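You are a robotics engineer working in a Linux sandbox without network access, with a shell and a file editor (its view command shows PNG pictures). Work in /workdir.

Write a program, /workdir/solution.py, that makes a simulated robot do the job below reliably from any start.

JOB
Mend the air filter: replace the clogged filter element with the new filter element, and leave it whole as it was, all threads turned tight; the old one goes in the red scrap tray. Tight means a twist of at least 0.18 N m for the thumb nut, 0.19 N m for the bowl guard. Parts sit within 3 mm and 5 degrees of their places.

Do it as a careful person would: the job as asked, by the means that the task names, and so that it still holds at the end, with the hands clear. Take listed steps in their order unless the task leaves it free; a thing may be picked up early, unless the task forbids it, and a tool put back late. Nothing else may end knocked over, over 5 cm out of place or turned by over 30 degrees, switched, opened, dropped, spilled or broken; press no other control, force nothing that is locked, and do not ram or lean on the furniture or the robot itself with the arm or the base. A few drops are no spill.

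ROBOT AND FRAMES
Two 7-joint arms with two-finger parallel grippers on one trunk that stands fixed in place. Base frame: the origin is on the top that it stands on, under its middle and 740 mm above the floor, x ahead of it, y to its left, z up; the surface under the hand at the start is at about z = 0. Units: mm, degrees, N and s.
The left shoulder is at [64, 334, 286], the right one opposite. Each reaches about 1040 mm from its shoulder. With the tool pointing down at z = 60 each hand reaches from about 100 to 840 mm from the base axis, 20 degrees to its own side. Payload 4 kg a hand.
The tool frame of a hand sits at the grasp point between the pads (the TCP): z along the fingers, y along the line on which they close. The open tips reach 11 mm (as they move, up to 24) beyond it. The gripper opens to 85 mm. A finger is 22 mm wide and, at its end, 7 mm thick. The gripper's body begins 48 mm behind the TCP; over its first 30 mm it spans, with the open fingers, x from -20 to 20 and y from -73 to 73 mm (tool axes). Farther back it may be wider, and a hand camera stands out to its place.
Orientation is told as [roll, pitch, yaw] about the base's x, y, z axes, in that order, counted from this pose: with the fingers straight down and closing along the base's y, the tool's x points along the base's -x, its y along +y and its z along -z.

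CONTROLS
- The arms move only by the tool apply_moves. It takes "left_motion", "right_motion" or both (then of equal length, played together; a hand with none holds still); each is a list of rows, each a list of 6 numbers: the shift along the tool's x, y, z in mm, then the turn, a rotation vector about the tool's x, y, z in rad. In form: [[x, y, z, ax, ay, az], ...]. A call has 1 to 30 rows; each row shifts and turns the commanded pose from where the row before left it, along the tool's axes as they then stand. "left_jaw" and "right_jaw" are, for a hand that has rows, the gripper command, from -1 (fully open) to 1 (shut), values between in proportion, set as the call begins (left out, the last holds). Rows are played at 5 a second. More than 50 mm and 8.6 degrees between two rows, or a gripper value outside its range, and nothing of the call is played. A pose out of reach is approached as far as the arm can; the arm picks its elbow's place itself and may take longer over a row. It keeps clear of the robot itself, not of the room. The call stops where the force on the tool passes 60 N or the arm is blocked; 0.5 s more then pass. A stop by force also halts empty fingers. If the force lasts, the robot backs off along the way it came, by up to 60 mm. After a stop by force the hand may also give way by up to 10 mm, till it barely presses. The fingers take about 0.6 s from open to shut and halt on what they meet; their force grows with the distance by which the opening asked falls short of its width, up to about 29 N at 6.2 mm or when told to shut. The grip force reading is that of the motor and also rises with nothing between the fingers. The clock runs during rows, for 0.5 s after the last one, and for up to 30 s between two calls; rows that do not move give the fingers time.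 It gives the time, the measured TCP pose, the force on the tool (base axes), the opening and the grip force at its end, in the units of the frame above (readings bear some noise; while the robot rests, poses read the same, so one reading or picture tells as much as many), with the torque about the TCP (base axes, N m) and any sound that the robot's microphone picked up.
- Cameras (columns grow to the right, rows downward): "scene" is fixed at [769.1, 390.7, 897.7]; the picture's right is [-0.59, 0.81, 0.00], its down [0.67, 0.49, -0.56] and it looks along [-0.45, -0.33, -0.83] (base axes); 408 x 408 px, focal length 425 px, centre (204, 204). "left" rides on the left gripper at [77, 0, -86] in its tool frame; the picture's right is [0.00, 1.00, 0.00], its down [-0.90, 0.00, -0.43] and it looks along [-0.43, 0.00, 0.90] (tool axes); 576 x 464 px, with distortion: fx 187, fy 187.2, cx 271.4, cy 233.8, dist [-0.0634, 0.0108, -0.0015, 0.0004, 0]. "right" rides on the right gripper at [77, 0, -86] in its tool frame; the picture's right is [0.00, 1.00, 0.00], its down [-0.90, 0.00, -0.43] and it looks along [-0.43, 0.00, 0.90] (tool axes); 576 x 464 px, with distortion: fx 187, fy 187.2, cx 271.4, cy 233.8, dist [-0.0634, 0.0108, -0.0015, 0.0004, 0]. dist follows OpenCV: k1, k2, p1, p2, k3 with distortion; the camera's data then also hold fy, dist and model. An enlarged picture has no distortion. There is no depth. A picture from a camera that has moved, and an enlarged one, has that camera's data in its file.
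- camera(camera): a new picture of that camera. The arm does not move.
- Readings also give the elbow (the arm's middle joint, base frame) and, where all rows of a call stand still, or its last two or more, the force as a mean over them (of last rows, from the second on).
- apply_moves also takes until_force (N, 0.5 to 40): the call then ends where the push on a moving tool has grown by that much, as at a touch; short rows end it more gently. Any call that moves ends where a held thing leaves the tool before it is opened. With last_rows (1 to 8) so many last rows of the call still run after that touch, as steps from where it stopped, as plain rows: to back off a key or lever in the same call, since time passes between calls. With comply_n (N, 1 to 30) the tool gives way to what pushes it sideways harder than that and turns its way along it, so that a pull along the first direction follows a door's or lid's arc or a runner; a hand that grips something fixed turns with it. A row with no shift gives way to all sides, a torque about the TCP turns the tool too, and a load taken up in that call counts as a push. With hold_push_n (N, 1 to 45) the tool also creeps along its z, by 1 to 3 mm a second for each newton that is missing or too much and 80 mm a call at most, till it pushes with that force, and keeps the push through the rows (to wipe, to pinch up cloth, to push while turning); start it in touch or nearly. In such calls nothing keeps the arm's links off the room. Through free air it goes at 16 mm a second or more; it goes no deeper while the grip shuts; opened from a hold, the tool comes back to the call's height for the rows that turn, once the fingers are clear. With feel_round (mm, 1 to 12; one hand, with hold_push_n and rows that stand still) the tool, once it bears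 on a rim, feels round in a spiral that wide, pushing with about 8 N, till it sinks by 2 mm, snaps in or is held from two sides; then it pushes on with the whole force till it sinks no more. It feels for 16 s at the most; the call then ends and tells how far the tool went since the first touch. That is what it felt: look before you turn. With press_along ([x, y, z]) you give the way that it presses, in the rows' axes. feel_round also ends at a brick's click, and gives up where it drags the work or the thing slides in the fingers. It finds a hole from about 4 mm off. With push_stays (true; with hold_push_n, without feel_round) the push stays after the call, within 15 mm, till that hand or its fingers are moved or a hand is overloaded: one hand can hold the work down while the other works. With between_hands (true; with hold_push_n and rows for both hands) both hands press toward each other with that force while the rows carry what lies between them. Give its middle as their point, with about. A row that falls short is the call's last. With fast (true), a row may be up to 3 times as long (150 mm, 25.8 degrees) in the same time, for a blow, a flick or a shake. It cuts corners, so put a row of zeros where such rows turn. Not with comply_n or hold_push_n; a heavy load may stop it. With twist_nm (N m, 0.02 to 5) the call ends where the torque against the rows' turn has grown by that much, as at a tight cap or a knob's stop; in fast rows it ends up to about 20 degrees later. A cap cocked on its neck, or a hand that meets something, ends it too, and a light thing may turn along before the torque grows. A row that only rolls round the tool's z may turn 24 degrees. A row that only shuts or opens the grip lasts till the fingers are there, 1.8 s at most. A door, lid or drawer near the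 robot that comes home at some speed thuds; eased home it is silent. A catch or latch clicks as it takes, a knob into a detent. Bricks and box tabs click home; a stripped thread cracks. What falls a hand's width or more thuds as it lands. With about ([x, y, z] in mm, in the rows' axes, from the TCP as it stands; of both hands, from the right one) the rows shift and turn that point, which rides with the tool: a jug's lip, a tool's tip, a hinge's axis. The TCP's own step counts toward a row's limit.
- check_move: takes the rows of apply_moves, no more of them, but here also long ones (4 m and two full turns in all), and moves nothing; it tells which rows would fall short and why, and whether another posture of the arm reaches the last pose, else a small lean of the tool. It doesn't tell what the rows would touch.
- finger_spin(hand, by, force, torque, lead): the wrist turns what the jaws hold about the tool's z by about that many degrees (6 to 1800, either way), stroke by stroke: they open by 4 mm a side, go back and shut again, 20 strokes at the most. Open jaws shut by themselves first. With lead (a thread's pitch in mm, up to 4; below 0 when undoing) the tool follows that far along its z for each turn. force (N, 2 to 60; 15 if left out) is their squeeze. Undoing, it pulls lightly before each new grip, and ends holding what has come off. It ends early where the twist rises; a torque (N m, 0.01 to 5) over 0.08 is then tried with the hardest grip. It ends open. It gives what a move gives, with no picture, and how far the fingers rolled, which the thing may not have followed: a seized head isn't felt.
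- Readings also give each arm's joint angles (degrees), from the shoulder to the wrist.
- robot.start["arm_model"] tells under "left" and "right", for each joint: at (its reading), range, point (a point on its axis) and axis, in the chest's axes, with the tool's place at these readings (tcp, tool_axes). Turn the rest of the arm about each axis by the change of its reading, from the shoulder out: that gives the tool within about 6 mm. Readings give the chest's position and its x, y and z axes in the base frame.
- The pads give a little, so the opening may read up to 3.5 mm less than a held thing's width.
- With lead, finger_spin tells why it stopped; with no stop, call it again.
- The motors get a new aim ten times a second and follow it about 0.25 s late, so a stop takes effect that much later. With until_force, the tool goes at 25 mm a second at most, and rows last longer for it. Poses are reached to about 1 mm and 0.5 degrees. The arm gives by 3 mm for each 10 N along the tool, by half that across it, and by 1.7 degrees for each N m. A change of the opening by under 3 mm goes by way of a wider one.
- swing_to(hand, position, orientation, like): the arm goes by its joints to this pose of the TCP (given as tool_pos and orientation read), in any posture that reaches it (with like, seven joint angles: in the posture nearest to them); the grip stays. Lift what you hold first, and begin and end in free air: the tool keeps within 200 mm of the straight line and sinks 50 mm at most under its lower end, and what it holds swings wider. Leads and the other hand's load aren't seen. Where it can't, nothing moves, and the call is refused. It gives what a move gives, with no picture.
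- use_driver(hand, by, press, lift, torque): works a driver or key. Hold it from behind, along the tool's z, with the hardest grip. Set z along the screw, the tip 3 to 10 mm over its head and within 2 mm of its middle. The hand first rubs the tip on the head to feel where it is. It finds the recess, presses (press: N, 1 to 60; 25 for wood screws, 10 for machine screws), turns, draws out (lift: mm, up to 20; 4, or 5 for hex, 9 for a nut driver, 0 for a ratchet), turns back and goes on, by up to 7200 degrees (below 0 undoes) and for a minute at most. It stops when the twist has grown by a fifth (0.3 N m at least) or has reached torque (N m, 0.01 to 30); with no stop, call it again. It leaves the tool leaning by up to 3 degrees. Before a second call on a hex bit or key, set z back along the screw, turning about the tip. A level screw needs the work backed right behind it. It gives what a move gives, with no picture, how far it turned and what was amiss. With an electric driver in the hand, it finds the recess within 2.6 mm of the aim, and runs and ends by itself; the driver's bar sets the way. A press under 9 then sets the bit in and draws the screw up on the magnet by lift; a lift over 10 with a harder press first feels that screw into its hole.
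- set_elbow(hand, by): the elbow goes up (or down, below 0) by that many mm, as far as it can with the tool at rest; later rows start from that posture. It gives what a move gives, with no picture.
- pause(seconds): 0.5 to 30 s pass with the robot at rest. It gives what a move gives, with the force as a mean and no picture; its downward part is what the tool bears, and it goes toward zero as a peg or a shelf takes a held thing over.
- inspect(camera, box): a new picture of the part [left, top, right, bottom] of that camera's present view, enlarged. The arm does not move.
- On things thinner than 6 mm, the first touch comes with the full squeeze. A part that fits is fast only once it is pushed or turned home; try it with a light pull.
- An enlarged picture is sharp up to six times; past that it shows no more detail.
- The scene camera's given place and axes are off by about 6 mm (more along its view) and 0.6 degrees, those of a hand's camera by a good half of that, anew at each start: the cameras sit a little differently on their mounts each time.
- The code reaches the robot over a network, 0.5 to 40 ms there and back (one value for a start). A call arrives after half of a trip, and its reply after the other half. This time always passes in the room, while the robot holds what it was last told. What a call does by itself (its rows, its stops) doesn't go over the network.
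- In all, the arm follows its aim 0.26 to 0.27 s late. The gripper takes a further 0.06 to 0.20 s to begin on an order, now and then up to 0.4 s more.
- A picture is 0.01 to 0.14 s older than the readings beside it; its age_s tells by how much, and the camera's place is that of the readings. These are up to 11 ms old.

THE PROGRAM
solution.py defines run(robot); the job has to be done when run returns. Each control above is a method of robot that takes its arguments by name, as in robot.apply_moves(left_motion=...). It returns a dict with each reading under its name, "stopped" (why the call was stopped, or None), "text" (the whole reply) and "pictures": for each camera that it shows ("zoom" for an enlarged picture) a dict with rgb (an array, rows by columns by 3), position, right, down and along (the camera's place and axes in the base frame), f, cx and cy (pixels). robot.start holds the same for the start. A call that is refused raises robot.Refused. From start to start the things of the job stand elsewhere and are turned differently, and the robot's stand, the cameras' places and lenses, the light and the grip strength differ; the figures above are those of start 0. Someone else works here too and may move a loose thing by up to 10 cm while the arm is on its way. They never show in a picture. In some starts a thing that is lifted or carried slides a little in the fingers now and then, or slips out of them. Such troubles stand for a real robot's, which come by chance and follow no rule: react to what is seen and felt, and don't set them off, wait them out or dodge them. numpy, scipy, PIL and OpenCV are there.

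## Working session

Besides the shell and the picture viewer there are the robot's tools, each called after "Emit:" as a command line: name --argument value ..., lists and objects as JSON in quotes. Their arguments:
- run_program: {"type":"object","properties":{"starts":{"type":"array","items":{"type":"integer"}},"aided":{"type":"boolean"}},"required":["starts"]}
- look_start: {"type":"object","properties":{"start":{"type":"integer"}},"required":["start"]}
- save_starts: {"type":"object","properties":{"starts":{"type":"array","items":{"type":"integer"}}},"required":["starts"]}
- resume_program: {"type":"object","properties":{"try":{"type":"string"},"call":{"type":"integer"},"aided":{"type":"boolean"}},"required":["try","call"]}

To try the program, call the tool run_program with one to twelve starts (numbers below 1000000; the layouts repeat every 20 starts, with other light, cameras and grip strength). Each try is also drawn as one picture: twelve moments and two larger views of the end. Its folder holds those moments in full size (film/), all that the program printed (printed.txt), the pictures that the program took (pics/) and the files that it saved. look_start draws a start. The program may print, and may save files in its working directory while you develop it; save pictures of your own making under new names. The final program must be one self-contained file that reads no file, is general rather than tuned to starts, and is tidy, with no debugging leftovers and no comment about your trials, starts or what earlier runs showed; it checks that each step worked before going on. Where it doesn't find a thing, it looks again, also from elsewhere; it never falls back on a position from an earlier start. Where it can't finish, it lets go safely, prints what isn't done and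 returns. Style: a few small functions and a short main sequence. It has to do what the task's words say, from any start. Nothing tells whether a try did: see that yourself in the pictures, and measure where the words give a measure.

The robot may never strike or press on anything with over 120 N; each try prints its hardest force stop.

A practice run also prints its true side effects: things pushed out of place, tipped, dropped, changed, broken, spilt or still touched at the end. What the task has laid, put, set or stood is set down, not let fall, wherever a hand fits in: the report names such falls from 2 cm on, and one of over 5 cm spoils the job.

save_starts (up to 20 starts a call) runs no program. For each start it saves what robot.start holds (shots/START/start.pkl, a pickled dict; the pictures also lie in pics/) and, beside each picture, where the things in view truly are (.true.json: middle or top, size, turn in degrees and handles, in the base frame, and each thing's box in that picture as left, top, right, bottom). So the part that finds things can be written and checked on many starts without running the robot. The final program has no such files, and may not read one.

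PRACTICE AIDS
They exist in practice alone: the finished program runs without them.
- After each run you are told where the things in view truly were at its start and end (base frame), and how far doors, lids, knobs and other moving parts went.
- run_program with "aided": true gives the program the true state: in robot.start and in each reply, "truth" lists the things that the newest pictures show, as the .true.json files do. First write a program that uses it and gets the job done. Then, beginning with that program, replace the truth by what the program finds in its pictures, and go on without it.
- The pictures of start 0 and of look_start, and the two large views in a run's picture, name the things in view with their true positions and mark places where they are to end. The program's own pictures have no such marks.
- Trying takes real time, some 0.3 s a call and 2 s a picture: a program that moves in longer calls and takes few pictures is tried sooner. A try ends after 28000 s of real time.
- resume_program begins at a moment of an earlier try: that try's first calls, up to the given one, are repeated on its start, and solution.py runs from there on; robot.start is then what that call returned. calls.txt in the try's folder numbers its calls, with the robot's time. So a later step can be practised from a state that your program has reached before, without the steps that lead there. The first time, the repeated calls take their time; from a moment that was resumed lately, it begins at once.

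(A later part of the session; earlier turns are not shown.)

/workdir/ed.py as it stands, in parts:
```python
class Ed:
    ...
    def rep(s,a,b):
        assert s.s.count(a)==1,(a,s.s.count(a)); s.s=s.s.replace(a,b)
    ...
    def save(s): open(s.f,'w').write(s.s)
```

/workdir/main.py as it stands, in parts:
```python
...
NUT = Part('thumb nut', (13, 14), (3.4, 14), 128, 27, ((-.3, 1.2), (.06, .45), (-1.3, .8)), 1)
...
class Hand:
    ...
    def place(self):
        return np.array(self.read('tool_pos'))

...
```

View /workdir/v/cal.png

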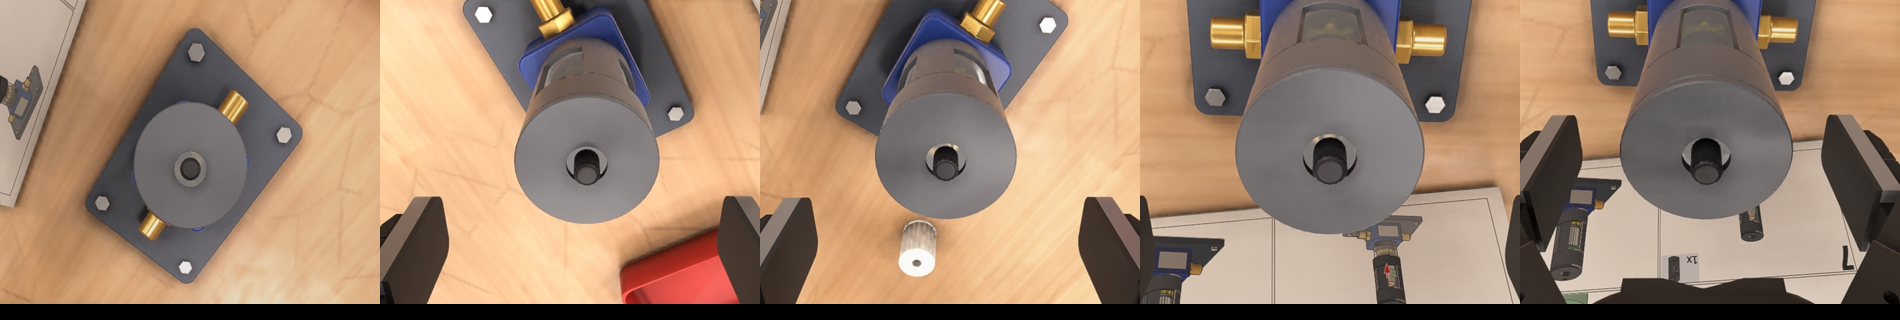

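```bash
cd /workdir; ls; wc -l main.py; cat main.py | sed -n 1,430p
```

```text
__pycache__
brief.py
carry.py
dbg.py
drop.py
ed.py
lay.py
lay2.py
lay3.py
lib0.py
lib1.py
lib2.py
main.py
off.py
old
pics
psheet.py
runs
sheet.py
shots
solution.py
start0
t1.py
t2.py
t3.py
t4.py
v
vis.py
840 main.py
"""Replace the element of an air filter.

One hand takes the stack apart, parks the parts on the bench, lays the clogged element in the
scrap tray and builds the stack up again. Every part is round and is found by matching circles.
Lengths are in mm and angles in degrees.
"""
from collections import Counter, namedtuple
from contextlib import suppress
from functools import partial
from itertools import product

import cv2
import numpy as np
from scipy import ndimage
from scipy.optimize import least_squares
from scipy.signal import fftconvolve
from scipy.spatial.transform import Rotation

# rim, core: (radius, height above the foot) of the outer edge and of the hole or nub on top.
# seat: height of the foot on the filter. grip: height of the TCP above the foot.
# colour: ranges of warmth, greenness and lightness, counted from those of the bench.
Part = namedtuple('Part', 'name rim core seat grip colour pitch', defaults=[0])
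GUARD = Part('bowl guard', (28, 104.5), (8, 105), 50.5, 91, ((-.9, -.2), (-.2, .1), (-1.3, .5)), 2)
BOWL = Part('bowl', (24, 91), (4.75, 103), 60, 80, ((-.7, -.1), (-.2, .1), (-.6, .6)))
NUT = Part('thumb nut', (13, 14), (3.4, 14), 128, 27, ((-.3, 1.2), (.06, .45), (-1.3, .8)), 1)
BAFFLE = Part('baffle disc', (19.3, 9), (3.55, 12), 116, 26, ((-1.3, -.1), (.25, 1.3), (-1.3, .5)))
OLD = Part('clogged element', (15, 39.5), (3.75, 40), 76, 40, ((-.15, .6), (-.2, .07), (-1.8, -.2)))
NEW = Part('new element', (15, 39.5), (3.75, 40), 76, 40, ((-.8, -.12), (-.2, .1), (-.3, 1)))
COVERS = (GUARD, BOWL, NUT, BAFFLE)  # what sits over the element, outermost first

THREAD_LENGTH = 6
TIGHT = 0.26                # N m, a good margin over what the job asks
STUD_TOP, BOWL_TOP, TRAY_FLOOR = 140, 163, 4
CARRY_Z, LOOK_Z = 190, 300  # heights of a carried part's foot and of the TCP while searching
SHOULDER, HAND_LENGTH = (64, 334), 310
YAW_RANGE, WRIST_LIMIT = 125, 162
DOWN = np.diag([-1.0, 1.0, -1.0])
HAND_OUTLINE = np.array([(0, 40), (0, -40), (0, 70), (0, -70), (-40, 0),
                         (65, 25), (65, -25), (100, 20), (100, -20)])


class Trouble(Exception):
    """A step did not go as it should."""


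def require(condition, complaint):
    if not condition:
        raise Trouble(complaint)


def best(findings):
    """The finding with the highest score, which comes first in each."""
    return max(findings, key=lambda finding: finding[0])


def distance(a, b):
    """Distance in plan."""
    return np.linalg.norm(np.asarray(a)[..., :2] - np.asarray(b)[..., :2], axis=-1)


def tool_axes(yaw, lean=0):
    return Rotation.from_euler('ZY', [yaw, lean], degrees=True).as_matrix() @ DOWN


# ---------------------------------------------------------------- seeing

class View:
    """A picture that maps points of the room to colours; mount corrects the camera's seat."""

    def __init__(self, picture, mount=np.zeros(6)):
        self.picture = picture
        axes = np.column_stack([picture['right'], picture['down'], picture['along']])
        self.place = picture['position'] + axes @ mount[:3]
        self.axes = axes @ Rotation.from_rotvec(mount[3:], degrees=True).as_matrix()

    def pixels(self, points):
        lens = self.picture
        ray = (points - self.place) @ self.axes
        x, y = (np.clip(ray[..., i] / np.maximum(ray[..., 2], 1), -3, 3) for i in (0, 1))
        k1, k2, p1, p2, k3 = lens.get('dist', np.zeros(5))
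        r2 = x * x + y * y
        gain = 1 + r2 * (k1 + r2 * (k2 + r2 * k3))
        u = x * gain + 2 * p1 * x * y + p2 * (r2 + 2 * x * x)
        v = y * gain + 2 * p2 * x * y + p1 * (r2 + 2 * y * y)
        return (np.float32(lens['cx'] + lens['f'] * u),
                np.float32(lens['cy'] + lens.get('fy', lens['f']) * v))

    def colours(self, points):
        """Black where a point lies outside the picture."""
        return cv2.remap(np.float32(self.picture['rgb']), *self.pixels(points), cv2.INTER_LINEAR)

    def tints(self, points):
        """Warmth, greenness and lightness on a log scale, so that the light only shifts them."""
        r, g, b = np.moveaxis(np.log(cv2.blur(self.colours(points), (3, 3)) + 12), -1, 0)
        return np.dstack([r - b, g - (r + b) / 2, g])


def grid(centre, half, z, step):
    """A level square of points."""
    ticks = np.arange(-half, half + step / 2, step)
    x, y = np.meshgrid(centre[0] + ticks, centre[1] + ticks)
    return np.dstack([x, y, np.full_like(x, z)]).astype(float)


def bench_tint(view):
    tints = view.tints(grid((400, 0), 330, 0, 4)).reshape(-1, 3)
    warm = tints[(tints[:, 0] > 0.1) & (abs(tints[:, 1]) < 0.2)]
    return np.median(warm[warm[:, 0] > 0.6 * np.percentile(warm[:, 0], 85)], axis=0)


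def is_bench(tints):
    warmth, green, light = np.moveaxis(tints, -1, 0)
    return (warmth > -0.23) & (warmth < 0.45) & (abs(green) < 0.14) & (light > -0.8)


def is_red(tints):
    return (tints[..., 0] > 0.2) & (tints[..., 1] < -0.25)


def has_colour(tints, part):
    low, high = np.transpose(part.colour)
    return ((tints > low) & (tints < high)).all(axis=2)


def offsets(radius, step):
    """The offsets within a square kernel, as complex numbers."""
    ticks = np.arange(-int(radius / step), int(radius / step) + 1) * step
    return np.add.outer(1j * ticks, ticks)


def close_gaps(mask, radius, step):
    return ndimage.binary_closing(mask, abs(offsets(radius, step)) <= radius)


def ring_share(mask, inner, outer, step):
    """For each point, the share of a ring round it that the mask covers."""
    reach = abs(offsets(outer, step))
    ring = (reach >= inner) & (reach <= outer)
    return fftconvolve(mask.astype(float), ring / ring.sum(), 'same')


def circle_match(view, points, radius, step, far_side=False):
    """For each point, how well the edges follow a circle round it, from -1 to 1."""
    plan = cv2.GaussianBlur(view.colours(points), (0, 0), 1)
    edges = ((cv2.Sobel(plan, -1, 1, 0) + 1j * cv2.Sobel(plan, -1, 0, 1)) ** 2).sum(axis=2)
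    edges /= abs(edges) + (0.25 * (plan.mean(axis=2) + 40)) ** 2
    offset = offsets(radius + 3 * step, step)
    ring = np.exp(-0.5 * ((abs(offset) - radius) / step) ** 2)
    away = complex(*(points.mean(axis=(0, 1)) - view.place)[:2])
    if far_side and abs(away) > 25:
        ring *= (offset / away).real <= 0  # the kernel is mirrored by the convolution
    return fftconvolve(edges, ring / ring.sum() * np.exp(-2j * np.angle(offset)), 'same').real


def best_point(score, points):
    """The highest score and where it lies, between the grid's points."""
    i, j = np.unravel_index(score.argmax(), score.shape)
    near = np.s_[max(i - 1, 0):i + 2, max(j - 1, 0):j + 2]
    weights = score[near] - score[near].min() + 1e-9
    return score[i, j], np.average(points[near][..., :2].reshape(-1, 2), 0, weights.ravel())


def sight(view, part, around, foot, within, step=0.15):
    """Score and place of a part's top in a close picture."""
    rim, core = (grid(around, within + part.rim[0] + 2, foot + z, step)
                 for _, z in (part.rim, part.core))
    score = (circle_match(view, rim, part.rim[0], step)
             + 2 * circle_match(view, core, part.core[0], step, far_side=part is BOWL)) / 3
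    return best_point(score * (distance(core, around) < within), core)


def sight_end(view, part, end, along, step=0.2):
    """How well the end of a lying part, which faces along, looks like its top."""
    upright = np.array([[-along[1], along[0], 0], [0, 0, 1], [0, 0, 0]])
    face = grid((0, 0), part.core[0] + 10, 0, step)
    score = circle_match(view, face @ upright + [*end, part.rim[0]], part.core[0], step)
    return (score * (distance(face, (0, 0)) < 9)).max()


def pick_out(view, bench, part, around, foot, within, step):
    """Score and place of a part among other things: by shape, colour and the bench round it."""
    radius = part.rim[0]
    rim, core = (grid(around, within + radius + 50, foot + z, step)
                 for _, z in (part.rim, part.core))
    shape = (circle_match(view, rim, radius, step)
             + circle_match(view, core, part.core[0], step, far_side=part is BOWL)) / 2
    tints = view.tints(rim) - bench
    face = ring_share(has_colour(tints, part), part.core[0] + 2, radius - 2, step)
    ground = ring_share(is_bench(tints), radius + 10, radius + 50, step)
    inside = abs(rim[..., :2] - around[:2]).max(axis=2) < within
    return best_point(shape * np.minimum(face / 0.6, 1) * np.minimum(ground / 0.2, 1) * inside, rim)


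def pick_out_fallen(view, bench, part, around, within, others):
    """Score, middle and heading of a part that lies on its side, away from the other things."""
    radius, length = part.rim
    step = radius / 15
    points = grid(around, within + length, radius, step)
    tints = view.tints(points) - bench
    stands_out = (abs(tints) > (0.23, 0.08, 0.45)).any(axis=2)
    coloured = close_gaps(has_colour(tints, part) & stands_out, radius / 4, step)
    covered = coloured | ~is_bench(tints)
    allowed = abs(points[..., :2] - around).max(axis=2) < within
    for other in others:
        allowed &= distance(points, other) > radius + 20

    def match(heading):
        offset = offsets(length + radius, step) / np.exp(1j * np.radians(heading))
        beyond = np.maximum(abs(offset.real) - length / 2, abs(offset.imag) - radius)
        body, border = beyond < 0, (beyond > 0) & (beyond < radius / 2)
        score = (fftconvolve(coloured, body / body.sum(), 'same')
                 - fftconvolve(covered, border / border.sum(), 'same') / 2)
        return *best_point(score * allowed, points), heading
    return best(map(match, range(0, 180, 5)))


def pick_out_tray(view, bench):
    """The middle of what shows of the red tray, or None."""
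    points = grid((400, 0), 450, 25, 2)
    blobs, count = ndimage.label(ndimage.binary_opening(is_red(view.tints(points) - bench)))
    if not count:
        return None
    largest = blobs == np.bincount(blobs[blobs > 0]).argmax()
    middle, sides, _ = cv2.minAreaRect(np.float32(points[largest][:, :2]))
    return np.array(middle) if 50 < min(sides) and max(sides) < 190 else None


def shows_in_tray(view, bench, part, middle, step=2):
    """The largest share of a patch within the tray that has the part's colour."""
    tints = view.tints(grid(middle, 130, 25, step)) - bench
    inside = close_gaps(is_red(tints), 30, step)
    return ring_share(inside & has_colour(tints, part), 0, part.rim[0], step).max()


def fit_mount(sightings, z):
    """The camera's true seat and the place of a point at height z, seen from several sides."""
    def misfits(guess):
        for view, point in sightings:
            true = View(view.picture, guess[:6])
            ray = true.axes @ view.axes.T @ ([*point, z] - view.place)
            yield from (true.place + ray * (z - true.place[2]) / ray[2])[:2] - guess[6:]

    fit = least_squares(lambda guess: [*misfits(guess), *guess[:3] / 12, *guess[3:6] / 1.4],
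                        [*np.zeros(6), *sightings[0][1]])
    return fit.x[:6], fit.x[6:], abs(fit.fun[:-6]).max()


# ---------------------------------------------------------------- moving

class Hand:
    """One arm and its camera. A pose is [x, y, z, yaw, lean]; lean tips the fingers towards
    the camera's side. The rows are steps from the commanded pose, so that pose is kept as aim.
    The load stands upright at standing_lean; places tells where parts were last held or seen."""

    def __init__(self, robot, side):
        self.robot, self.side, self.reply = robot, side, robot.start
        self.sign = 1 if side == 'left' else -1
        self.shoulder = np.multiply(SHOULDER, (1, self.sign))
        self.aim = self.pose_near(self.outward_yaw(self.place) - self.sign * self.wrist)
        self.aim_axes = self.axes
        self.load, self.standing_lean, self.places = None, 0, {}
        self.mount = np.zeros(6)
        picture = robot.start['pictures'][side]
        level = DOWN @ self.axes.T
        self.camera_seat = {key: level @ picture[key] for key in ('right', 'down', 'along')}
        self.camera_seat['position'] = level @ (picture['position'] - self.place)
        self.finder = View({**picture, **self.camera_seat})

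    def read(self, name):
        return self.reply[f'{self.side}_{name}']

    @property
    def place(self):
        return np.array(self.read('tool_pos'))

    @property
    def axes(self):
        return Rotation.from_euler('xyz', self.read('orientation'), degrees=True).as_matrix() @ DOWN

    @property
    def wrist(self):
        return self.read('joint angles')[6]

    def pose_near(self, yaw):
        """The measured pose, its yaw counted in the same turn as the given one."""
        axes = self.axes
        measured, lean = np.degrees([np.arctan2(-axes[0, 1], axes[1, 1]), np.arcsin(axes[2, 0])])
        return np.array([*self.place, yaw + (measured - yaw + 180) % 360 - 180, lean])

    def outward_yaw(self, spot):
        """The yaw that puts the camera on the side away from the shoulder."""
        x, y = spot[:2] - self.shoulder
        return np.degrees(np.arctan2(y, x)) + self.sign * 180

    def yaw_range(self, spot, roll=YAW_RANGE):
        """The lowest and highest yaw that the wrist allows over a spot."""
        return self.outward_yaw(spot) + np.array([-roll, roll])

    def spare_roll(self, way):
        """How far the yaw may still rise (way 1) or fall (way -1)."""
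        in_range = YAW_RANGE + way * (self.outward_yaw(self.aim) - self.aim[3])
        return max(min(in_range, WRIST_LIMIT + way * self.sign * self.wrist), 0)

    def lean_for(self, spot):
        """The lean along the outward yaw that keeps the wrist within the arm's reach."""
        reach = distance(spot, self.shoulder)
        beyond = 0 if 255 < reach < 640 else reach - np.clip(reach, 270, 620)
        return np.degrees(np.arcsin(np.clip(beyond / HAND_LENGTH, -0.5, 0.7)))

    def play(self, path, jaw=None, rest=0, **options):
        """Go through the poses in one call; tell whether it ended at a touch or a twist."""
        aim, axes, rows = self.aim, self.aim_axes, []
        for pose in path:
            turn = Rotation.from_matrix(axes.T @ tool_axes(*pose[3:])).as_rotvec()
            if abs(turn[2]) > np.radians(8.2):
                turn[:2] = 0
            rows.append([*map(float, axes.T @ (pose - aim)[:3]), *map(float, turn)])
            aim, axes = np.array(pose), axes @ Rotation.from_rotvec(turn).as_matrix()
        arguments = {f'{self.side}_motion': rows + [[0.0] * 6] * rest}
        if jaw is not None:
            arguments[f'{self.side}_jaw'] = 1 - 2 * min(jaw, 85) / 85
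        yaw, wrist = self.aim[3], self.wrist
        self.reply = self.robot.apply_moves(**arguments, **options)
        self.aim, self.aim_axes = aim, axes
        return self.take_stock(yaw - self.sign * (self.wrist - wrist), options)

    def take_stock(self, yaw, options):
        """Bring the aim in line with how a call ended, and make sure of the load."""
        stop, pushed = self.reply['stopped'] or '', 'hold_push_n' in options
        pose = self.pose_near(yaw if stop else self.aim[3])
        _, _, height_miss, yaw_miss, _ = abs(pose - self.aim)
        failed = (any(words in stop for words in ('limit', 'blocked'))
                  or distance(pose, self.aim) > 12
                  or not stop and (yaw_miss > 6 or height_miss > 12 and not pushed))
        if failed or 'measured' in stop:
            self.aim, self.aim_axes = pose, self.axes
        elif stop or pushed:
            turned = pose[3] - self.aim[3] if 'twist_nm' in options and stop else 0
            self.aim[2:4] = pose[2], self.aim[3] + turned
            self.aim_axes = tool_axes(turned) @ DOWN @ self.aim_axes
        if self.load:
            self.places[self.load] = pose[:2]
            if 'left the tool' in stop or not self.holds(self.load):
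                name, self.load = self.load.name, None
                raise Trouble(f'the {name} slipped out of the fingers')
        require(not failed, stop or 'a pose is out of reach')
        return bool(stop)

    def holds(self, part):
        return -5 < self.read('opening') - 2 * part.rim[0] < 3.5

    def rise_to(self, z):
        """Go straight up or down through free air, eased at both ends."""
        count = int(abs(z - self.aim[2]) / 30) + 1
        shares = (1 - np.cos(np.linspace(0, np.pi, count + 1)[1:])) / 2
        self.play(self.aim + np.outer(shares, [0, 0, z - self.aim[2], 0, 0]))

    def swing(self, goal):
        """Go to a pose by the joints, elbow up: a twisted arm would run into its stops."""
        if abs(self.read('joint angles')[2]) > 30:
            self.reply = self.robot.set_elbow(hand=self.side, by=300)
        x, y, z, yaw, lean = map(float, goal)
        outward = float(self.outward_yaw(goal))
        self.reply = self.robot.swing_to(
            hand=self.side, position=[x, y, z], orientation=[0, lean, (yaw + 180) % 360 - 180],
            like=[180 - self.sign * outward, 10, 0, 100, 0, 70, self.sign * (outward - yaw)])
        self.aim, self.aim_axes = np.array(goal), tool_axes(yaw, lean)
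        self.take_stock(self.outward_yaw(self.place) - self.sign * self.wrist, {})

    def travel(self, spot, z, yaw=None, lean=0, jaw=None):
        """Up over everything on the bench, across to the spot in short legs and down to z."""
        clear = CARRY_Z + (self.load.grip if self.load else 25)
        if yaw is None:
            yaw = np.clip(self.aim[3], *self.yaw_range(spot))
        goal = np.r_[spot, max(z, clear), yaw, lean]
        if np.linalg.norm(np.delete(goal - self.aim, 2)) > 5 or z >= clear:
            if self.aim[2] < clear - 3:
                self.rise_to(clear)
            legs = int(max(distance(goal, self.aim) / 200, abs(lean - self.aim[4]) / 30)) + 1
            for pose in np.linspace(self.aim, goal, legs + 1)[1:]:
                self.swing(pose)
        if z < clear:
            require(not self.feel_to(spot, z, 6, jaw), 'something is in the way')

    def settle(self, spot, z, within=0.6):
        """Trim away what the joints' friction leaves of a move."""
        for _ in range(6):
            error = np.r_[spot, z] - self.place
            if max(np.linalg.norm(error[:2]), abs(error[2]) / 1.5) < within:
                return
            self.play([self.aim + [*(0.7 * error), 0, 0]])

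    def feel_to(self, spot, z, force, jaw=None):
        """Go slowly up or down; tell whether something stopped the hand on the way."""
        goal = np.r_[spot, z, self.aim[3:]]
        count = min(int(abs(z - self.aim[2]) / 4.5) + 1, 30)
        return self.play(np.linspace(self.aim, goal, count + 1)[1:], jaw, until_force=force)

    def roll(self, angle, climb=0, step=23, **options):
        """Turn about the fingers' axis; give the angle that it went."""
        start = self.aim.copy()
        count = min(int(abs(angle) / step) + 1, 30)
        self.play(np.linspace(start, start + [0, 0, climb, angle, 0], count + 1)[1:], **options)
        return self.aim[3] - start[3]

    def grasp(self, part, standing_lean=0):
        """Shut the fingers; tell whether they have the part."""
        self.play([], jaw=0, rest=1)
        if self.holds(part):
            self.load, self.standing_lean = part, standing_lean
        else:
            self.release(part)
        return self.load is part

    def release(self, part, gap=16):
        self.load = None
        self.play([], jaw=2 * part.rim[0] + gap, rest=1)

    def look(self):
        return View(self.robot.camera(camera=self.side)['pictures'][self.side], self.mount)

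    def zoom(self, spot, z, half):
        """An enlarged picture of a level square."""
        corners = (grid(spot, half, z, half) - self.place) @ self.axes @ DOWN
        u, v = self.finder.pixels(corners)
        height, width = self.finder.picture['rgb'].shape[:2]
        box = np.clip([u.min(), v.min(), u.max(), v.max()],
                      [0, 0, 40, 40], [width - 41, height - 41, width - 1, height - 1])
        reply = self.robot.inspect(camera=self.side, box=[int(edge) for edge in box])
        return View(reply['pictures']['zoom'], self.mount)
```

```bash
cd /workdir; cat main.py | sed -n 430,900p; cat dbg.py; cat ed.py; cat lay3.py
```

```text
        return View(reply['pictures']['zoom'], self.mount)

    def look_down(self, spot, z=LOOK_Z):
        """Bring the camera as nearly over the spot as the arm reaches."""
        reach = distance(spot, self.shoulder)
        over = np.clip(reach + self.camera_seat['position'][0], 220, 600) / reach
        self.travel(self.shoulder + (spot - self.shoulder) * over, z, self.outward_yaw(spot))

    def load_offset(self):
        """Where the top of the load shows from the TCP, or None if it is far from there."""
        part = self.load
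        view = self.zoom(self.place, self.place[2] - part.grip + part.core[1], part.rim[0] + 8)
        view = View({**view.picture, **self.camera_seat}, self.mount)
        score, offset = sight(view, part, (0, 0), -part.grip, within=7)
        return offset if score > 0.3 else None


# ---------------------------------------------------------------- the job

class Job:
    """The working hand, the filter's axis, where each part is and how far it is unscrewed."""

    def __init__(self, robot):
        self.troubles = Trouble, robot.Refused
        self.hands = [Hand(robot, side) for side in ('left', 'right')]
        self.hand, self.undone = self.hands[0], Counter()
        self.places = self.bench = self.axis = self.tray = None

    def get_ready(self):
        """Find the filter, give the job to the hand on its side and move the other one away."""
        for x in (300, 450, None):
            views = [hand.look() for hand in self.hands]
            benches = [bench_tint(view) for view in views]
            score, self.axis = best(pick_out(view, bench, GUARD, (420, 0), GUARD.seat, 300, 1.5)
                                    for view, bench in zip(views, benches))
            if score > 0.3:
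                break
            require(x, 'the filter is not to be seen')
            for hand in self.hands:
                hand.travel(np.array([x, hand.sign * 170]), 400)
        worker = int(self.axis[1] < 0)
        self.hand, self.bench, idle = self.hands[worker], benches[worker], self.hands[1 - worker]
        idle.travel(np.array([350, idle.sign * 300]), 440)
        self.places = self.hand.places
        self.places.update(dict.fromkeys((*COVERS, OLD), self.axis))
        self.places[NEW] = best(pick_out(view, bench, NEW, (420, 0), 0, 400, 1.5)
                                for view, bench in zip(views, benches))[1]
        trays = [pick_out_tray(view, bench) for view, bench in zip(views, benches)]
        self.tray = next(spot for spot in (*trays, self.axis) if spot is not None)

    def calibrate(self):
        """Look at the guard from several sides to learn the filter's axis and the camera's seat."""
        hand, top, sightings = self.hand, GUARD.seat + GUARD.core[1], []

        def take_in(view, within, step):
            score, point = sight(view, GUARD, self.axis, GUARD.seat, within, step)
            require(score > 0.35, 'the top of the guard is not to be made out')
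            return view, point

        hand.look_down(self.axis)
        for turn, height in ((None, None), (240, 45), (120, 45), (0, 45), (0, 0)):
            if turn is not None:
                hand.travel(self.axis, top + height, hand.yaw_range(self.axis)[0] + turn, jaw=85)
            sightings.append(take_in(hand.zoom(self.axis, top, 45), 18, 0.4))
            hand.mount, self.axis, _ = fit_mount(sightings, top)
        sightings = [take_in(View(view.picture, hand.mount), 3, 0.15) for view, _ in sightings]
        hand.mount, self.axis, misfit = fit_mount(sightings, top)
        require(misfit < 1, 'the views of the guard do not agree')

    def room(self, view, around, half, part):
        """A function that tells how much bare bench there is round points, but for the part."""
        step = 3
        points = grid(around, half, 0, step)
        bare = ndimage.median_filter(is_bench(view.tints(points) - self.bench), 5)
        if not self.hand.load:
            bare |= distance(points, self.places[part]) < 1.5 * part.rim[0] + 15
        for other, place in self.places.items():
            if other is not part:
                bare &= distance(points, place) > other.rim[0] + 10
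        depth = ndimage.distance_transform_edt(bare) - ndimage.distance_transform_edt(~bare)
        return lambda at: step * ndimage.map_coordinates(
            depth, np.moveaxis((at - points[0, 0, :2])[..., ::-1] / step, -1, 0),
            order=1, mode='nearest')

    def crowding(self, room, spot, yaw):
        """How near fingers and camera come to other things at a yaw; a long roll counts too."""
        gaps = room(spot + HAND_OUTLINE @ tool_axes(yaw)[:2, :2].T)
        return (np.maximum(40 - gaps, 0) ** 2).sum() + abs(yaw - self.hand.aim[3]) / 2

    def roomiest_yaw(self, room, spot):
        yaws = np.linspace(*self.hand.yaw_range(spot), 36)[1:-1]
        return min(yaws, key=lambda yaw: self.crowding(room, spot, yaw))

    def viewpoints(self, first):
        """The given spot, then spots all over the bench, the nearest first."""
        spots = [np.array([x, self.axis[1] + self.hand.sign * y])
                 for x in (150, 350, 550, 750) for y in (-50, 180)]
        return [first, *sorted(spots, key=lambda spot: distance(spot, first))]

    def spot_part(self, view, part, around):
        """Score, place and heading of a part on the bench; no heading if it stands."""
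        standing = (*pick_out(view, self.bench, part, around, 0, 160, 0.7), None)
        if standing[0] > 0.55:
            return standing
        others = [place for other, place in self.places.items() if other is not part]
        fallen = pick_out_fallen(view, self.bench, part, around, 160, [self.axis, *others])
        return fallen if fallen[0] > 0.7 else standing

    def find(self, part):
        """Search until the part is under the camera; give that picture and the part's heading."""
        for spot in self.viewpoints(self.places[part]):
            for _ in range(3):
                self.hand.look_down(spot)
                view = self.hand.zoom(spot, 0, 185)
                score, seen, heading = self.spot_part(view, part, spot)
                if score < 0.45:
                    break
                if distance(seen, spot) < 25 and score > 0.55:
                    self.places[part] = seen
                    return view, heading
                spot = seen
        raise Trouble(f'the {part.name} is not to be seen')

    def stand_up(self, part, facings):
        """Grip a fallen part at the first of these yaws that has the camera at its top end,
        tip it upright and park it."""
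        hand, middle, (radius, length) = self.hand, self.places[part], part.rim
        for facing in facings:
            yaw = np.clip(facing, *hand.yaw_range(middle, WRIST_LIMIT))
            along = tool_axes(facing)[:2, 0]
            end = middle + along * (part.core[1] - length / 2)
            hand.travel(end, radius + 45, yaw, jaw=2 * radius + 20)
            if sight_end(hand.zoom(end, radius, radius + 10), part, end, along) > 0.32:
                hand.travel(middle + along * max(length / 2 - 21, 0), max(radius + 11, 27), yaw)
                require(hand.grasp(part, standing_lean=75 if length > 2 * radius else 50),
                        f'the fingers missed the fallen {part.name}')
                return self.park()
        raise Trouble(f'the top of the fallen {part.name} is not to be made out')

    def turn_over(self, part):
        """Set a flat load on its edge, then tip it further the same way round."""
        self.hand.standing_lean = 78
        self.park()
        self.find(part)
        self.stand_up(part, [self.hand.sign * 90])

    def make_ready(self, part):
        """Find a part, move taller parts away from it and stand it up; give the room round it."""
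        for _ in range(4):
            view, heading = self.find(part)
            spot = self.places[part]
            room, outward = self.room(view, spot, 150, part), self.hand.outward_yaw(spot)
            near = [tall for tall in (GUARD, BOWL) if tall.rim[1] > part.rim[1]
                    and not self.on_filter(tall) and distance(self.places[tall], spot) < 100]
            if near:
                self.take_off(near[0])
            elif heading is not None:
                facings = outward + (heading - outward + np.array([0, 180])) % 360 - 180
                self.stand_up(part, sorted(facings, key=partial(self.crowding, room, spot)))
            else:
                return room
        raise Trouble(f'the {part.name} does not stand free')

    def pick_up(self, part):
        """Take a part from the bench; give how far it sits from the TCP along the tool's x."""
        hand, room = self.hand, self.make_ready(part)
        spot = self.places[part]
        lean = hand.lean_for(spot)
        yaw = hand.outward_yaw(spot) if lean else self.roomiest_yaw(room, spot)
        hand.travel(spot, part.core[1] + 45, yaw, lean, jaw=2 * part.rim[0] + 26)
        view = hand.zoom(spot, part.core[1], part.rim[0] + 15)
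        score, spot = sight(view, part, spot, 0, within=12)
        require(score > 0.35, f'the {part.name} is no longer where it was')
        self.places[part] = spot
        aim, z = spot - 10 * tool_axes(yaw, lean)[:2, 2], part.grip + abs(lean) / 10
        require(not hand.feel_to(aim, z + 1, 6), f'the way to the {part.name} is barred')
        hand.settle(aim, z)
        offset = (spot - hand.place[:2]) @ hand.axes[:2, 0]
        require(hand.grasp(part, lean), f'the fingers missed the {part.name}')
        if lean:
            self.park()
            return self.pick_up(part)
        return offset

    def set_down(self, spot, floor, lean=0):
        """Lower the load until it stands, let go and rise."""
        hand, part = self.hand, self.hand.load
        hand.travel(spot, floor + part.grip + 40, lean=lean)
        require(hand.feel_to(spot, floor + 12, 3), f'the {part.name} did not come to stand')
        hand.release(part, gap=24)
        hand.rise_to(CARRY_Z + 25)

    def free_spot(self, room):
        """A bare patch on the hand's own side of the filter. A leaning hand lies towards the
        bench's edge, so it needs room there, and its wrist allows that only far from the robot."""
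        hand = self.hand
        spots = np.mgrid[200:700:10, 0:400:10].reshape(2, -1).T * (1, hand.sign) + (0, self.axis[1])
        gaps, reach = np.minimum(room(spots), 85), distance(spots, hand.shoulder)
        gaps[(reach < 280) | (reach > 620)] = 0
        if hand.standing_lean:
            gaps[reach < 480] = 0
            for other, back in product(self.places.keys() - {hand.load}, (60, 120, 180)):
                behind = spots + (0, hand.sign * back)
                gaps = np.minimum(gaps, distance(behind, self.places[other]) - 60)
        choice = (gaps - distance(spots, self.axis) / 10).argmax()
        require(gaps[choice] > 40, f'there is no free place for the {hand.load.name}')
        return spots[choice]

    def park(self):
        """Stand the load on the bench."""
        hand, lean = self.hand, self.hand.standing_lean
        lookout, height = self.axis + [0, hand.sign * 100], CARRY_Z + hand.load.grip
        hand.travel(lookout, height, np.clip(hand.sign * 270, *hand.yaw_range(lookout)))
        room = self.room(hand.look(), lookout, 360, hand.load)
        spot = self.free_spot(room)
        yaw = hand.sign * (180 - 90 * np.sign(lean)) if lean else self.roomiest_yaw(room, spot)
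        hand.travel(spot, height, yaw)
        self.set_down(spot, 0, lean)

    def find_tray(self):
        """Search the bench until the tray is under the camera; give that picture."""
        for spot in self.viewpoints(self.tray):
            for _ in range(3):
                self.hand.look_down(spot, CARRY_Z + OLD.grip)
                view = self.hand.look()
                seen = pick_out_tray(view, self.bench)
                if seen is None:
                    break
                if distance(seen, spot) < 25:
                    self.tray = seen
                    return view
                spot = seen
        raise Trouble('the scrap tray is not to be seen')

    def in_tray(self, part):
        view = self.find_tray()
        return shows_in_tray(view, self.bench, part, self.tray) > 0.3

    def grip_height(self, part, turn=0):
        """The TCP's height for a part on the filter, once it is undone by a further turn."""
        rise = (self.undone[part] + turn) * part.pitch / 360
        return part.seat + part.grip + np.clip(rise, 0, THREAD_LENGTH)

    def regrip(self, part, way):
        """Let go, roll one way as far as the wrist allows and grip the part where it now is."""
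        hand, z = self.hand, self.grip_height(part)
        hand.release(part, gap=14)
        hand.roll(way * hand.spare_roll(way), z - hand.aim[2])
        hand.settle(self.axis, z, within=1)
        require(hand.grasp(part), f'the fingers lost the {part.name}')

    def stroke(self, part, angle, **options):
        """Turn a part along its thread by the angle at most; above 0 undoes it."""
        hand, way = self.hand, np.sign(angle)
        if hand.spare_roll(way) < min(abs(angle), 60):
            self.regrip(part, -way)
        angle = way * min(abs(angle), hand.spare_roll(way))
        climb = self.grip_height(part, angle) - self.grip_height(part)
        self.undone[part] += hand.roll(angle, climb, **options)

    def is_fast(self):
        """Pull lightly to tell whether the thread holds the load."""
        return self.hand.feel_to(self.hand.aim[:2], self.hand.aim[2] + 12, 6)

    def unscrew(self, part):
        whole = 360 * THREAD_LENGTH / part.pitch
        self.stroke(part, 12, step=3)
        for _ in range(25):
            if self.undone[part] > whole and not self.is_fast():
                return
            self.stroke(part, max(whole + 40 - self.undone[part], 120))
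        raise Trouble(f'the {part.name} does not come off')

    def catch_thread(self, part):
        """Press the part lightly on its thread and turn it until it holds."""
        self.undone[part] = 360 * THREAD_LENGTH / part.pitch
        self.stroke(part, -90, hold_push_n=4, twist_nm=0.2)
        self.regrip(part, 1)
        self.stroke(part, -250, hold_push_n=4, twist_nm=0.2)
        require(self.is_fast(), f'the thread of the {part.name} did not catch')
        self.regrip(part, 1)

    def screw_tight(self, part):
        """Run the part down its thread, then tighten it in small steps, feeling the twist."""
        twist, firm_steps, runs_from = 0, 0, np.inf
        while twist < 1.7 * TIGHT and firm_steps < 3:
            require(self.undone[part] > -720, f'the {part.name} does not get tight')
            if 40 < self.undone[part] <= runs_from:
                self.stroke(part, 35 - self.undone[part], twist_nm=0.2)
                resisted = self.hand.reply['stopped']
            else:
                self.stroke(part, -3 if twist > 0.08 else -7, rest=2)
                twist = self.hand.read('torque')[2]
                firm_steps += twist > TIGHT
                resisted = twist > 0.12
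            if resisted:
                runs_from = self.undone[part] - 15
        require(self.undone[part] < 300, f'the {part.name} jammed on its thread')

    def pull_off(self, part):
        """Grip a part on the filter, undo it and lift it clear; tell whether it was there."""
        hand, z = self.hand, self.grip_height(part)
        yaw = hand.yaw_range(self.axis)[0] if part.pitch else None
        hand.travel(self.axis, z + 40, yaw, jaw=2 * part.rim[0] + 20)
        require(not hand.feel_to(self.axis, z + 1, 6), f'the way to the {part.name} is barred')
        hand.settle(self.axis, z)
        if not hand.grasp(part):
            return False
        if part.pitch:
            self.unscrew(part)
        stuck = hand.feel_to(self.axis, CARRY_Z + part.grip, 15)
        require(not stuck, f'the {part.name} sticks on the filter')
        return True

    def lower_on(self, part, offset):
        """Bring the load over the filter, see that it has not slid, and lower it to its rest."""
        hand, as_gripped = self.hand, self.hand.load_offset()
        require(as_gripped is not None and distance(as_gripped, (0, 0)) < 4,
                f'the {part.name} sits badly in the fingers')
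        yaw = np.clip(hand.aim[3], *hand.yaw_range(self.axis) + (100, 0))
        spot = self.axis - offset * tool_axes(yaw)[:2, 0]
        above = (BOWL_TOP if part is GUARD else STUD_TOP) + 8 + part.grip
        hand.travel(spot, CARRY_Z + part.grip, yaw)
        now = hand.load_offset()
        require(now is not None and distance(now, as_gripped) < 0.7,
                f'the {part.name} slid in the fingers')
        hand.rise_to(above)
        hand.settle(spot, above)
        rest = part.seat + part.grip + THREAD_LENGTH * bool(part.pitch)
        hand.feel_to(spot, rest - 6, 5)
        if part is NUT and hand.place[2] < rest - 4:  # both faces look alike, but only one catches
            hand.feel_to(spot, above, 10)
            self.turn_over(part)
            raise Trouble(f'the {part.name} slid over its thread and was turned over')
        for _ in range(3):
            if hand.place[2] > rest + 1.5:
                hand.play([], rest=2, hold_push_n=5, feel_round=3)
        require(abs(hand.place[2] - rest) < 2, f'the {part.name} does not go down to its place')

    def on_filter(self, part):
        return distance(self.places[part], self.axis) < 25

    def take(self, part):
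        """Get a part into the hand, from the filter or from where it fell."""
        if not (self.on_filter(part) and self.pull_off(part)):
            self.pick_up(part)

    def take_off(self, part):
        self.take(part)
        self.park()

    def scrap(self, part):
        """Stand a part in the middle of the tray, unless it has already fallen in."""
        if self.on_filter(part) or not self.in_tray(part):
            self.take(part)
            self.find_tray()
            self.set_down(self.tray, TRAY_FLOOR)
            require(self.in_tray(part), f'the {part.name} is not in the tray')

    def put_on(self, part):
        """Fetch a part, seat it on the filter and tighten it if it has a thread."""
        if self.on_filter(part):
            self.take_off(part)
        self.lower_on(part, self.pick_up(part))
        if part.pitch:
            self.catch_thread(part)
            self.screw_tight(part)
        self.hand.release(part)
        self.hand.rise_to(CARRY_Z + 25)

    def recover(self):
        """Get the hand empty and clear after a step went wrong."""
        hand, part = self.hand, self.hand.load
        if part:
            try:
                if not hand.feel_to(hand.aim[:2], CARRY_Z + part.grip, 10):
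                    self.park()
            except self.troubles as trouble:
                print(f'Could not park the {part.name}: {trouble}.')
        if hand.load:
            hand.feel_to(hand.aim[:2], 12, 3)
            hand.release(part)
        hand.rise_to(max(hand.aim[2], CARRY_Z + 25))

    def insist(self, step, *arguments, tries=8):
        """Do a step, starting it afresh whenever it goes wrong."""
        for left in reversed(range(tries)):
            try:
                return step(*arguments)
            except self.troubles as trouble:
                print(f'Trouble: {trouble}.')
                with suppress(*self.troubles):
                    self.recover()
                require(left, str(trouble))


def run(robot):
    job = Job(robot)
    steps = [*((f'take off the {part.name}', job.take_off, part) for part in COVERS),
             (f'scrap the {OLD.name}', job.scrap, OLD),
             *((f'fit the {part.name}', job.put_on, part) for part in (NEW, *reversed(COVERS)))]
    try:
        job.insist(job.get_ready)
        job.insist(job.calibrate)
        while steps:
            job.insist(*steps[0][1:])
            del steps[0]
        job.hand.rise_to(LOOK_Z)
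        print('The filter is mended.')
    except job.troubles as trouble:
        print(f'Stopped, as {trouble}. Not done: ' + ', '.join(step[0] for step in steps) + '.')


# ---- development logging
import time as _t, sys as _s, builtins as _b
_f = open('log.txt', 'w')
def _w(*a): _b.print(*a, file=_f, flush=True)
def print(*a): _w(*a); _b.print(*a)
class _Proxy:
    def __init__(s, robot): s._r = robot; s.start = robot.start; s.Refused = robot.Refused; s.n = 0; s.t0=_t.time()
    def __getattr__(s, name):
        def call(**kw):
            s.n += 1
            who = []; f = _s._getframe(1)
            while f and len(who) < 5 and f.f_code.co_name not in ('insist', 'run'):
                who.append(f.f_code.co_name); f = f.f_back
            r = getattr(s._r, name)(**kw)
            h = kw.get('camera') or kw.get('hand') or ('left' if 'left_motion' in kw else 'right')
            if name == 'apply_moves':
                aim = _s._getframe(1).f_locals.get('aim')
                _w(s.n, r['clock'], '/'.join(who[:0:-1]), len(kw[h + '_motion']), r[h + '_tool_pos'], 'e', np.round(np.array(r[h + '_tool_pos']) - aim[:3], 1).tolist(), r[h + '_orientation'], 'j7', r[h + '_joint angles'][6],
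                      'F', r.get(h + '_mean force', r[h + '_ft_force']), 'M', r[h + '_torque'][2], 'el', r[h+'_elbow'][2], 'gf', r[h+'_grip_force'], 'op', r[h + '_opening'], (r['stopped'] or '').split('): ')[-1][:150],
                      {k: v for k, v in r.items() if not k.startswith(('left', 'right', 'chest', 'clock', 'text', 'truth', 'pictures', 'stopped'))} or '')
            elif name in ('swing_to', 'set_elbow'): _w(s.n, r['clock'], name, '/'.join(who[::-1]), r[h + '_tool_pos'], r[h + '_orientation'], r[h + '_joint angles'], 'op', r[h + '_opening'], r['stopped'] or '')
            else: _w(s.n, name, '/'.join(who[::-1]), f'real {_t.time()-s.t0:.0f}')
            return r
        return call
def _log(fn):
    def g(*a, **k):
        r = fn(*a, **k)
        _w('   >', fn.__name__, [x.name for x in a if isinstance(x, Part)], [np.round(x, 2).tolist() for x in r] if isinstance(r, tuple) else r)
        return r
    return g
for _n in ('sight', 'sight_end', 'pick_out_fallen', 'pick_out', 'pick_out_tray', 'shows_in_tray', 'fit_mount', 'bench_tint'): globals()[_n] = _log(globals()[_n])
_run = run
def run(robot): _run(_Proxy(robot))
class Ed:
    def __init__(s,f='main.py'): s.f=f; s.s=open(f).read()
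    def rep(s,a,b):
        assert s.s.count(a)==1,(a,s.s.count(a)); s.s=s.s.replace(a,b)
    def between(s,a,b,new):
        assert s.s.count(a)==1,(a,s.s.count(a)); i=s.s.index(a); j=s.s.index(b,i+1); s.s=s.s[:i]+new+s.s[j:]
    def save(s): open(s.f,'w').write(s.s)


def flip(job, part):
    job.take(part)
    job.turn_over(part)
    print('flipped', part.name, [t['tilt'] for t in job.robot.camera(camera=job.hand.side).get('truth', []) if t['name'] == 'thumb nut'])

def run(robot):
    job = Job(robot); job.robot = robot
    job.get_ready(); job.calibrate()
    try:
        for step, *args in [(job.take_off, GUARD), (job.take_off, BOWL), (flip, job, NUT), (job.put_on, NUT)]:
            job.insist(step, *args, tries=4)
        print('done')
    except Trouble as t: print('FAILED', t)
```

```bash
cd /workdir; cp main.py old/main_v5.py; python - <<'E'
from ed import Ed
e=Ed()
e.rep("self.hand.standing_lean = 78","self.hand.standing_lean = 70")
e.rep("if part is NUT and hand.place[2] < rest - 4:  # both faces look alike, but only one catches","if part is NUT and hand.place[2] < rest - 2.5:  # its faces look alike; only one catches")
e.save()
E
cat main.py lay3.py dbg.py > solution.py; cat off.py; ls runs | tail -20; grep -n "sight\|fit_mount\|Trouble" runs/*start90*/log.txt | head -60
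```

```text
import json, glob, re, numpy as np, main as M
from PIL import Image
def load(run, n):
    f = glob.glob(f'runs/{run}/pics/{n:03d}_*.json')[0]
    p = json.load(open(f)); p = {k: (np.array(v) if isinstance(v, list) else v) for k, v in p.items()}
    p['rgb'] = np.array(Image.open(f[:-4] + 'png').convert('RGB'))
    log = open(f'runs/{run}/log.txt').read()
    mount = np.array(json.loads(re.findall(r'fit_mount \[\] (.*)', log)[-1])[0])
    axis = np.array(json.loads(re.findall(r'fit_mount \[\] (.*)', log)[-1])[1])
    b = re.findall(r'bench_tint \[\] \[(.*)\]', log)[int(axis[1] < 0)]
    return M.View(p, mount), np.array(b.split(), float), axis
def zooms(run): return [int(f[-12:-9]) for f in sorted(glob.glob(f'runs/{run}/pics/*_zoom.png'))]
028_start72
029_start76
030_start72
031_start82
031_start83
031_start84
031_start85
031_start86
031_start87
031_start88
031_start89
032_start82
032_start85
032_start87
032_start90
033_start90
034_start82
034_start87
034_start90
034_start91
runs/032_start90/log.txt:15:   > sight ['bowl guard'] [0.38, [389.17, -86.61]]
runs/032_start90/log.txt:16:   > fit_mount [] [[0.0, 0.0, 0.0, 0.0, -0.0, -0.0], [389.17, -86.6], 0.0]
runs/032_start90/log.txt:20:   > sight ['bowl guard'] [0.43, [386.4, -82.92]]
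runs/032_start90/log.txt:21:   > fit_mount [] [[-1.93, 1.23, -0.1, -0.04, -0.09, -0.03], [386.8, -85.53], 0.01]
runs/032_start90/log.txt:26:   > sight ['bowl guard'] [0.39, [392.1, -82.69]]
runs/032_start90/log.txt:27:   > fit_mount [] [[-0.93, 4.38, -9.39, 0.3, 0.08, 0.24], [390.34, -85.57], 0.15]
runs/032_start90/log.txt:32:   > sight ['bowl guard'] [0.55, [390.07, -86.31]]
runs/032_start90/log.txt:33:   > fit_mount [] [[-1.07, 4.58, -9.32, 0.29, 0.1, 0.34], [390.24, -85.82], 0.27]
runs/032_start90/log.txt:36:   > sight ['bowl guard'] [0.52, [390.55, -85.39]]
runs/032_start90/log.txt:37:   > fit_mount [] [[-0.62, 4.52, -9.07, 0.3, -0.03, 0.34], [390.26, -85.76], 0.41]
runs/032_start90/log.txt:38:   > sight ['bowl guard'] [0.59, [391.02, -85.34]]
runs/032_start90/log.txt:39:   > sight ['bowl guard'] [0.68, [389.94, -85.42]]
runs/032_start90/log.txt:40:   > sight ['bowl guard'] [0.58, [390.59, -85.41]]
runs/032_start90/log.txt:41:   > sight ['bowl guard'] [0.53, [390.1, -86.27]]
runs/032_start90/log.txt:42:   > sight ['bowl guard'] [0.43, [390.37, -85.6]]
runs/032_start90/log.txt:43:   > fit_mount [] [[-0.53, 4.67, -7.86, 0.21, -0.07, 0.2], [390.18, -85.68], 0.23]
runs/032_start90/log.txt:166:   > sight ['thumb nut'] [0.67, [600.17, -256.76]]
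runs/032_start90/log.txt:173:   > sight ['thumb nut'] [0.67, [1.08, -0.36]]
runs/032_start90/log.txt:178:   > sight ['thumb nut'] [0.69, [1.08, -0.36]]
runs/032_start90/log.txt:182:Trouble: the thumb nut does not go down to its place.
runs/032_start90/log.txt:199:   > sight ['thumb nut'] [0.71, [599.89, -236.29]]
runs/032_start90/log.txt:204:   > sight ['thumb nut'] [0.68, [-0.21, -0.37]]
runs/032_start90/log.txt:209:   > sight ['thumb nut'] [0.67, [-0.14, -0.37]]
runs/032_start90/log.txt:212:Trouble: the thumb nut does not go down to its place.
runs/032_start90/log.txt:229:   > sight ['thumb nut'] [0.71, [600.41, -236.81]]
runs/032_start90/log.txt:233:   > sight ['thumb nut'] [0.68, [-0.42, -0.35]]
runs/032_start90/log.txt:238:   > sight ['thumb nut'] [0.67, [-0.41, -0.3]]
runs/032_start90/log.txt:241:Trouble: the thumb nut does not go down to its place.
runs/034_start90/log.txt:15:   > sight ['bowl guard'] [0.41, [390.38, -87.21]]
runs/034_start90/log.txt:16:   > fit_mount [] [[0.0, 0.0, 0.0, -0.0, -0.0, -0.0], [390.35, -87.22], 0.0]
runs/034_start90/log.txt:20:   > sight ['bowl guard'] [0.43, [386.82, -83.2]]
runs/034_start90/log.txt:21:   > fit_mount [] [[-2.11, 1.62, -0.05, -0.06, -0.1, -0.03], [387.5, -86.22], 0.01]
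runs/034_start90/log.txt:26:   > sight ['bowl guard'] [0.41, [391.76, -82.93]]
runs/034_start90/log.txt:27:   > fit_mount [] [[-0.41, 4.25, -8.48, 0.25, -0.09, -0.15], [390.61, -85.77], 0.1]
runs/034_start90/log.txt:32:   > sight ['bowl guard'] [0.51, [389.66, -86.16]]
runs/034_start90/log.txt:33:   > fit_mount [] [[-0.77, 4.38, -7.96, 0.25, -0.06, -0.06], [390.29, -85.9], 0.42]
runs/034_start90/log.txt:36:   > sight ['bowl guard'] [0.46, [390.29, -85.54]]
runs/034_start90/log.txt:37:   > fit_mount [] [[-0.72, 4.37, -7.62, 0.27, -0.08, -0.08], [390.27, -85.86], 0.42]
runs/034_start90/log.txt:38:   > sight ['bowl guard'] [0.51, [390.0, -84.97]]
runs/034_start90/log.txt:39:   > sight ['bowl guard'] [0.56, [390.11, -85.82]]
runs/034_start90/log.txt:40:   > sight ['bowl guard'] [0.52, [390.6, -85.25]]
runs/034_start90/log.txt:41:   > sight ['bowl guard'] [0.44, [389.94, -86.28]]
runs/034_start90/log.txt:42:   > sight ['bowl guard'] [0.33, [390.28, -86.26]]
```

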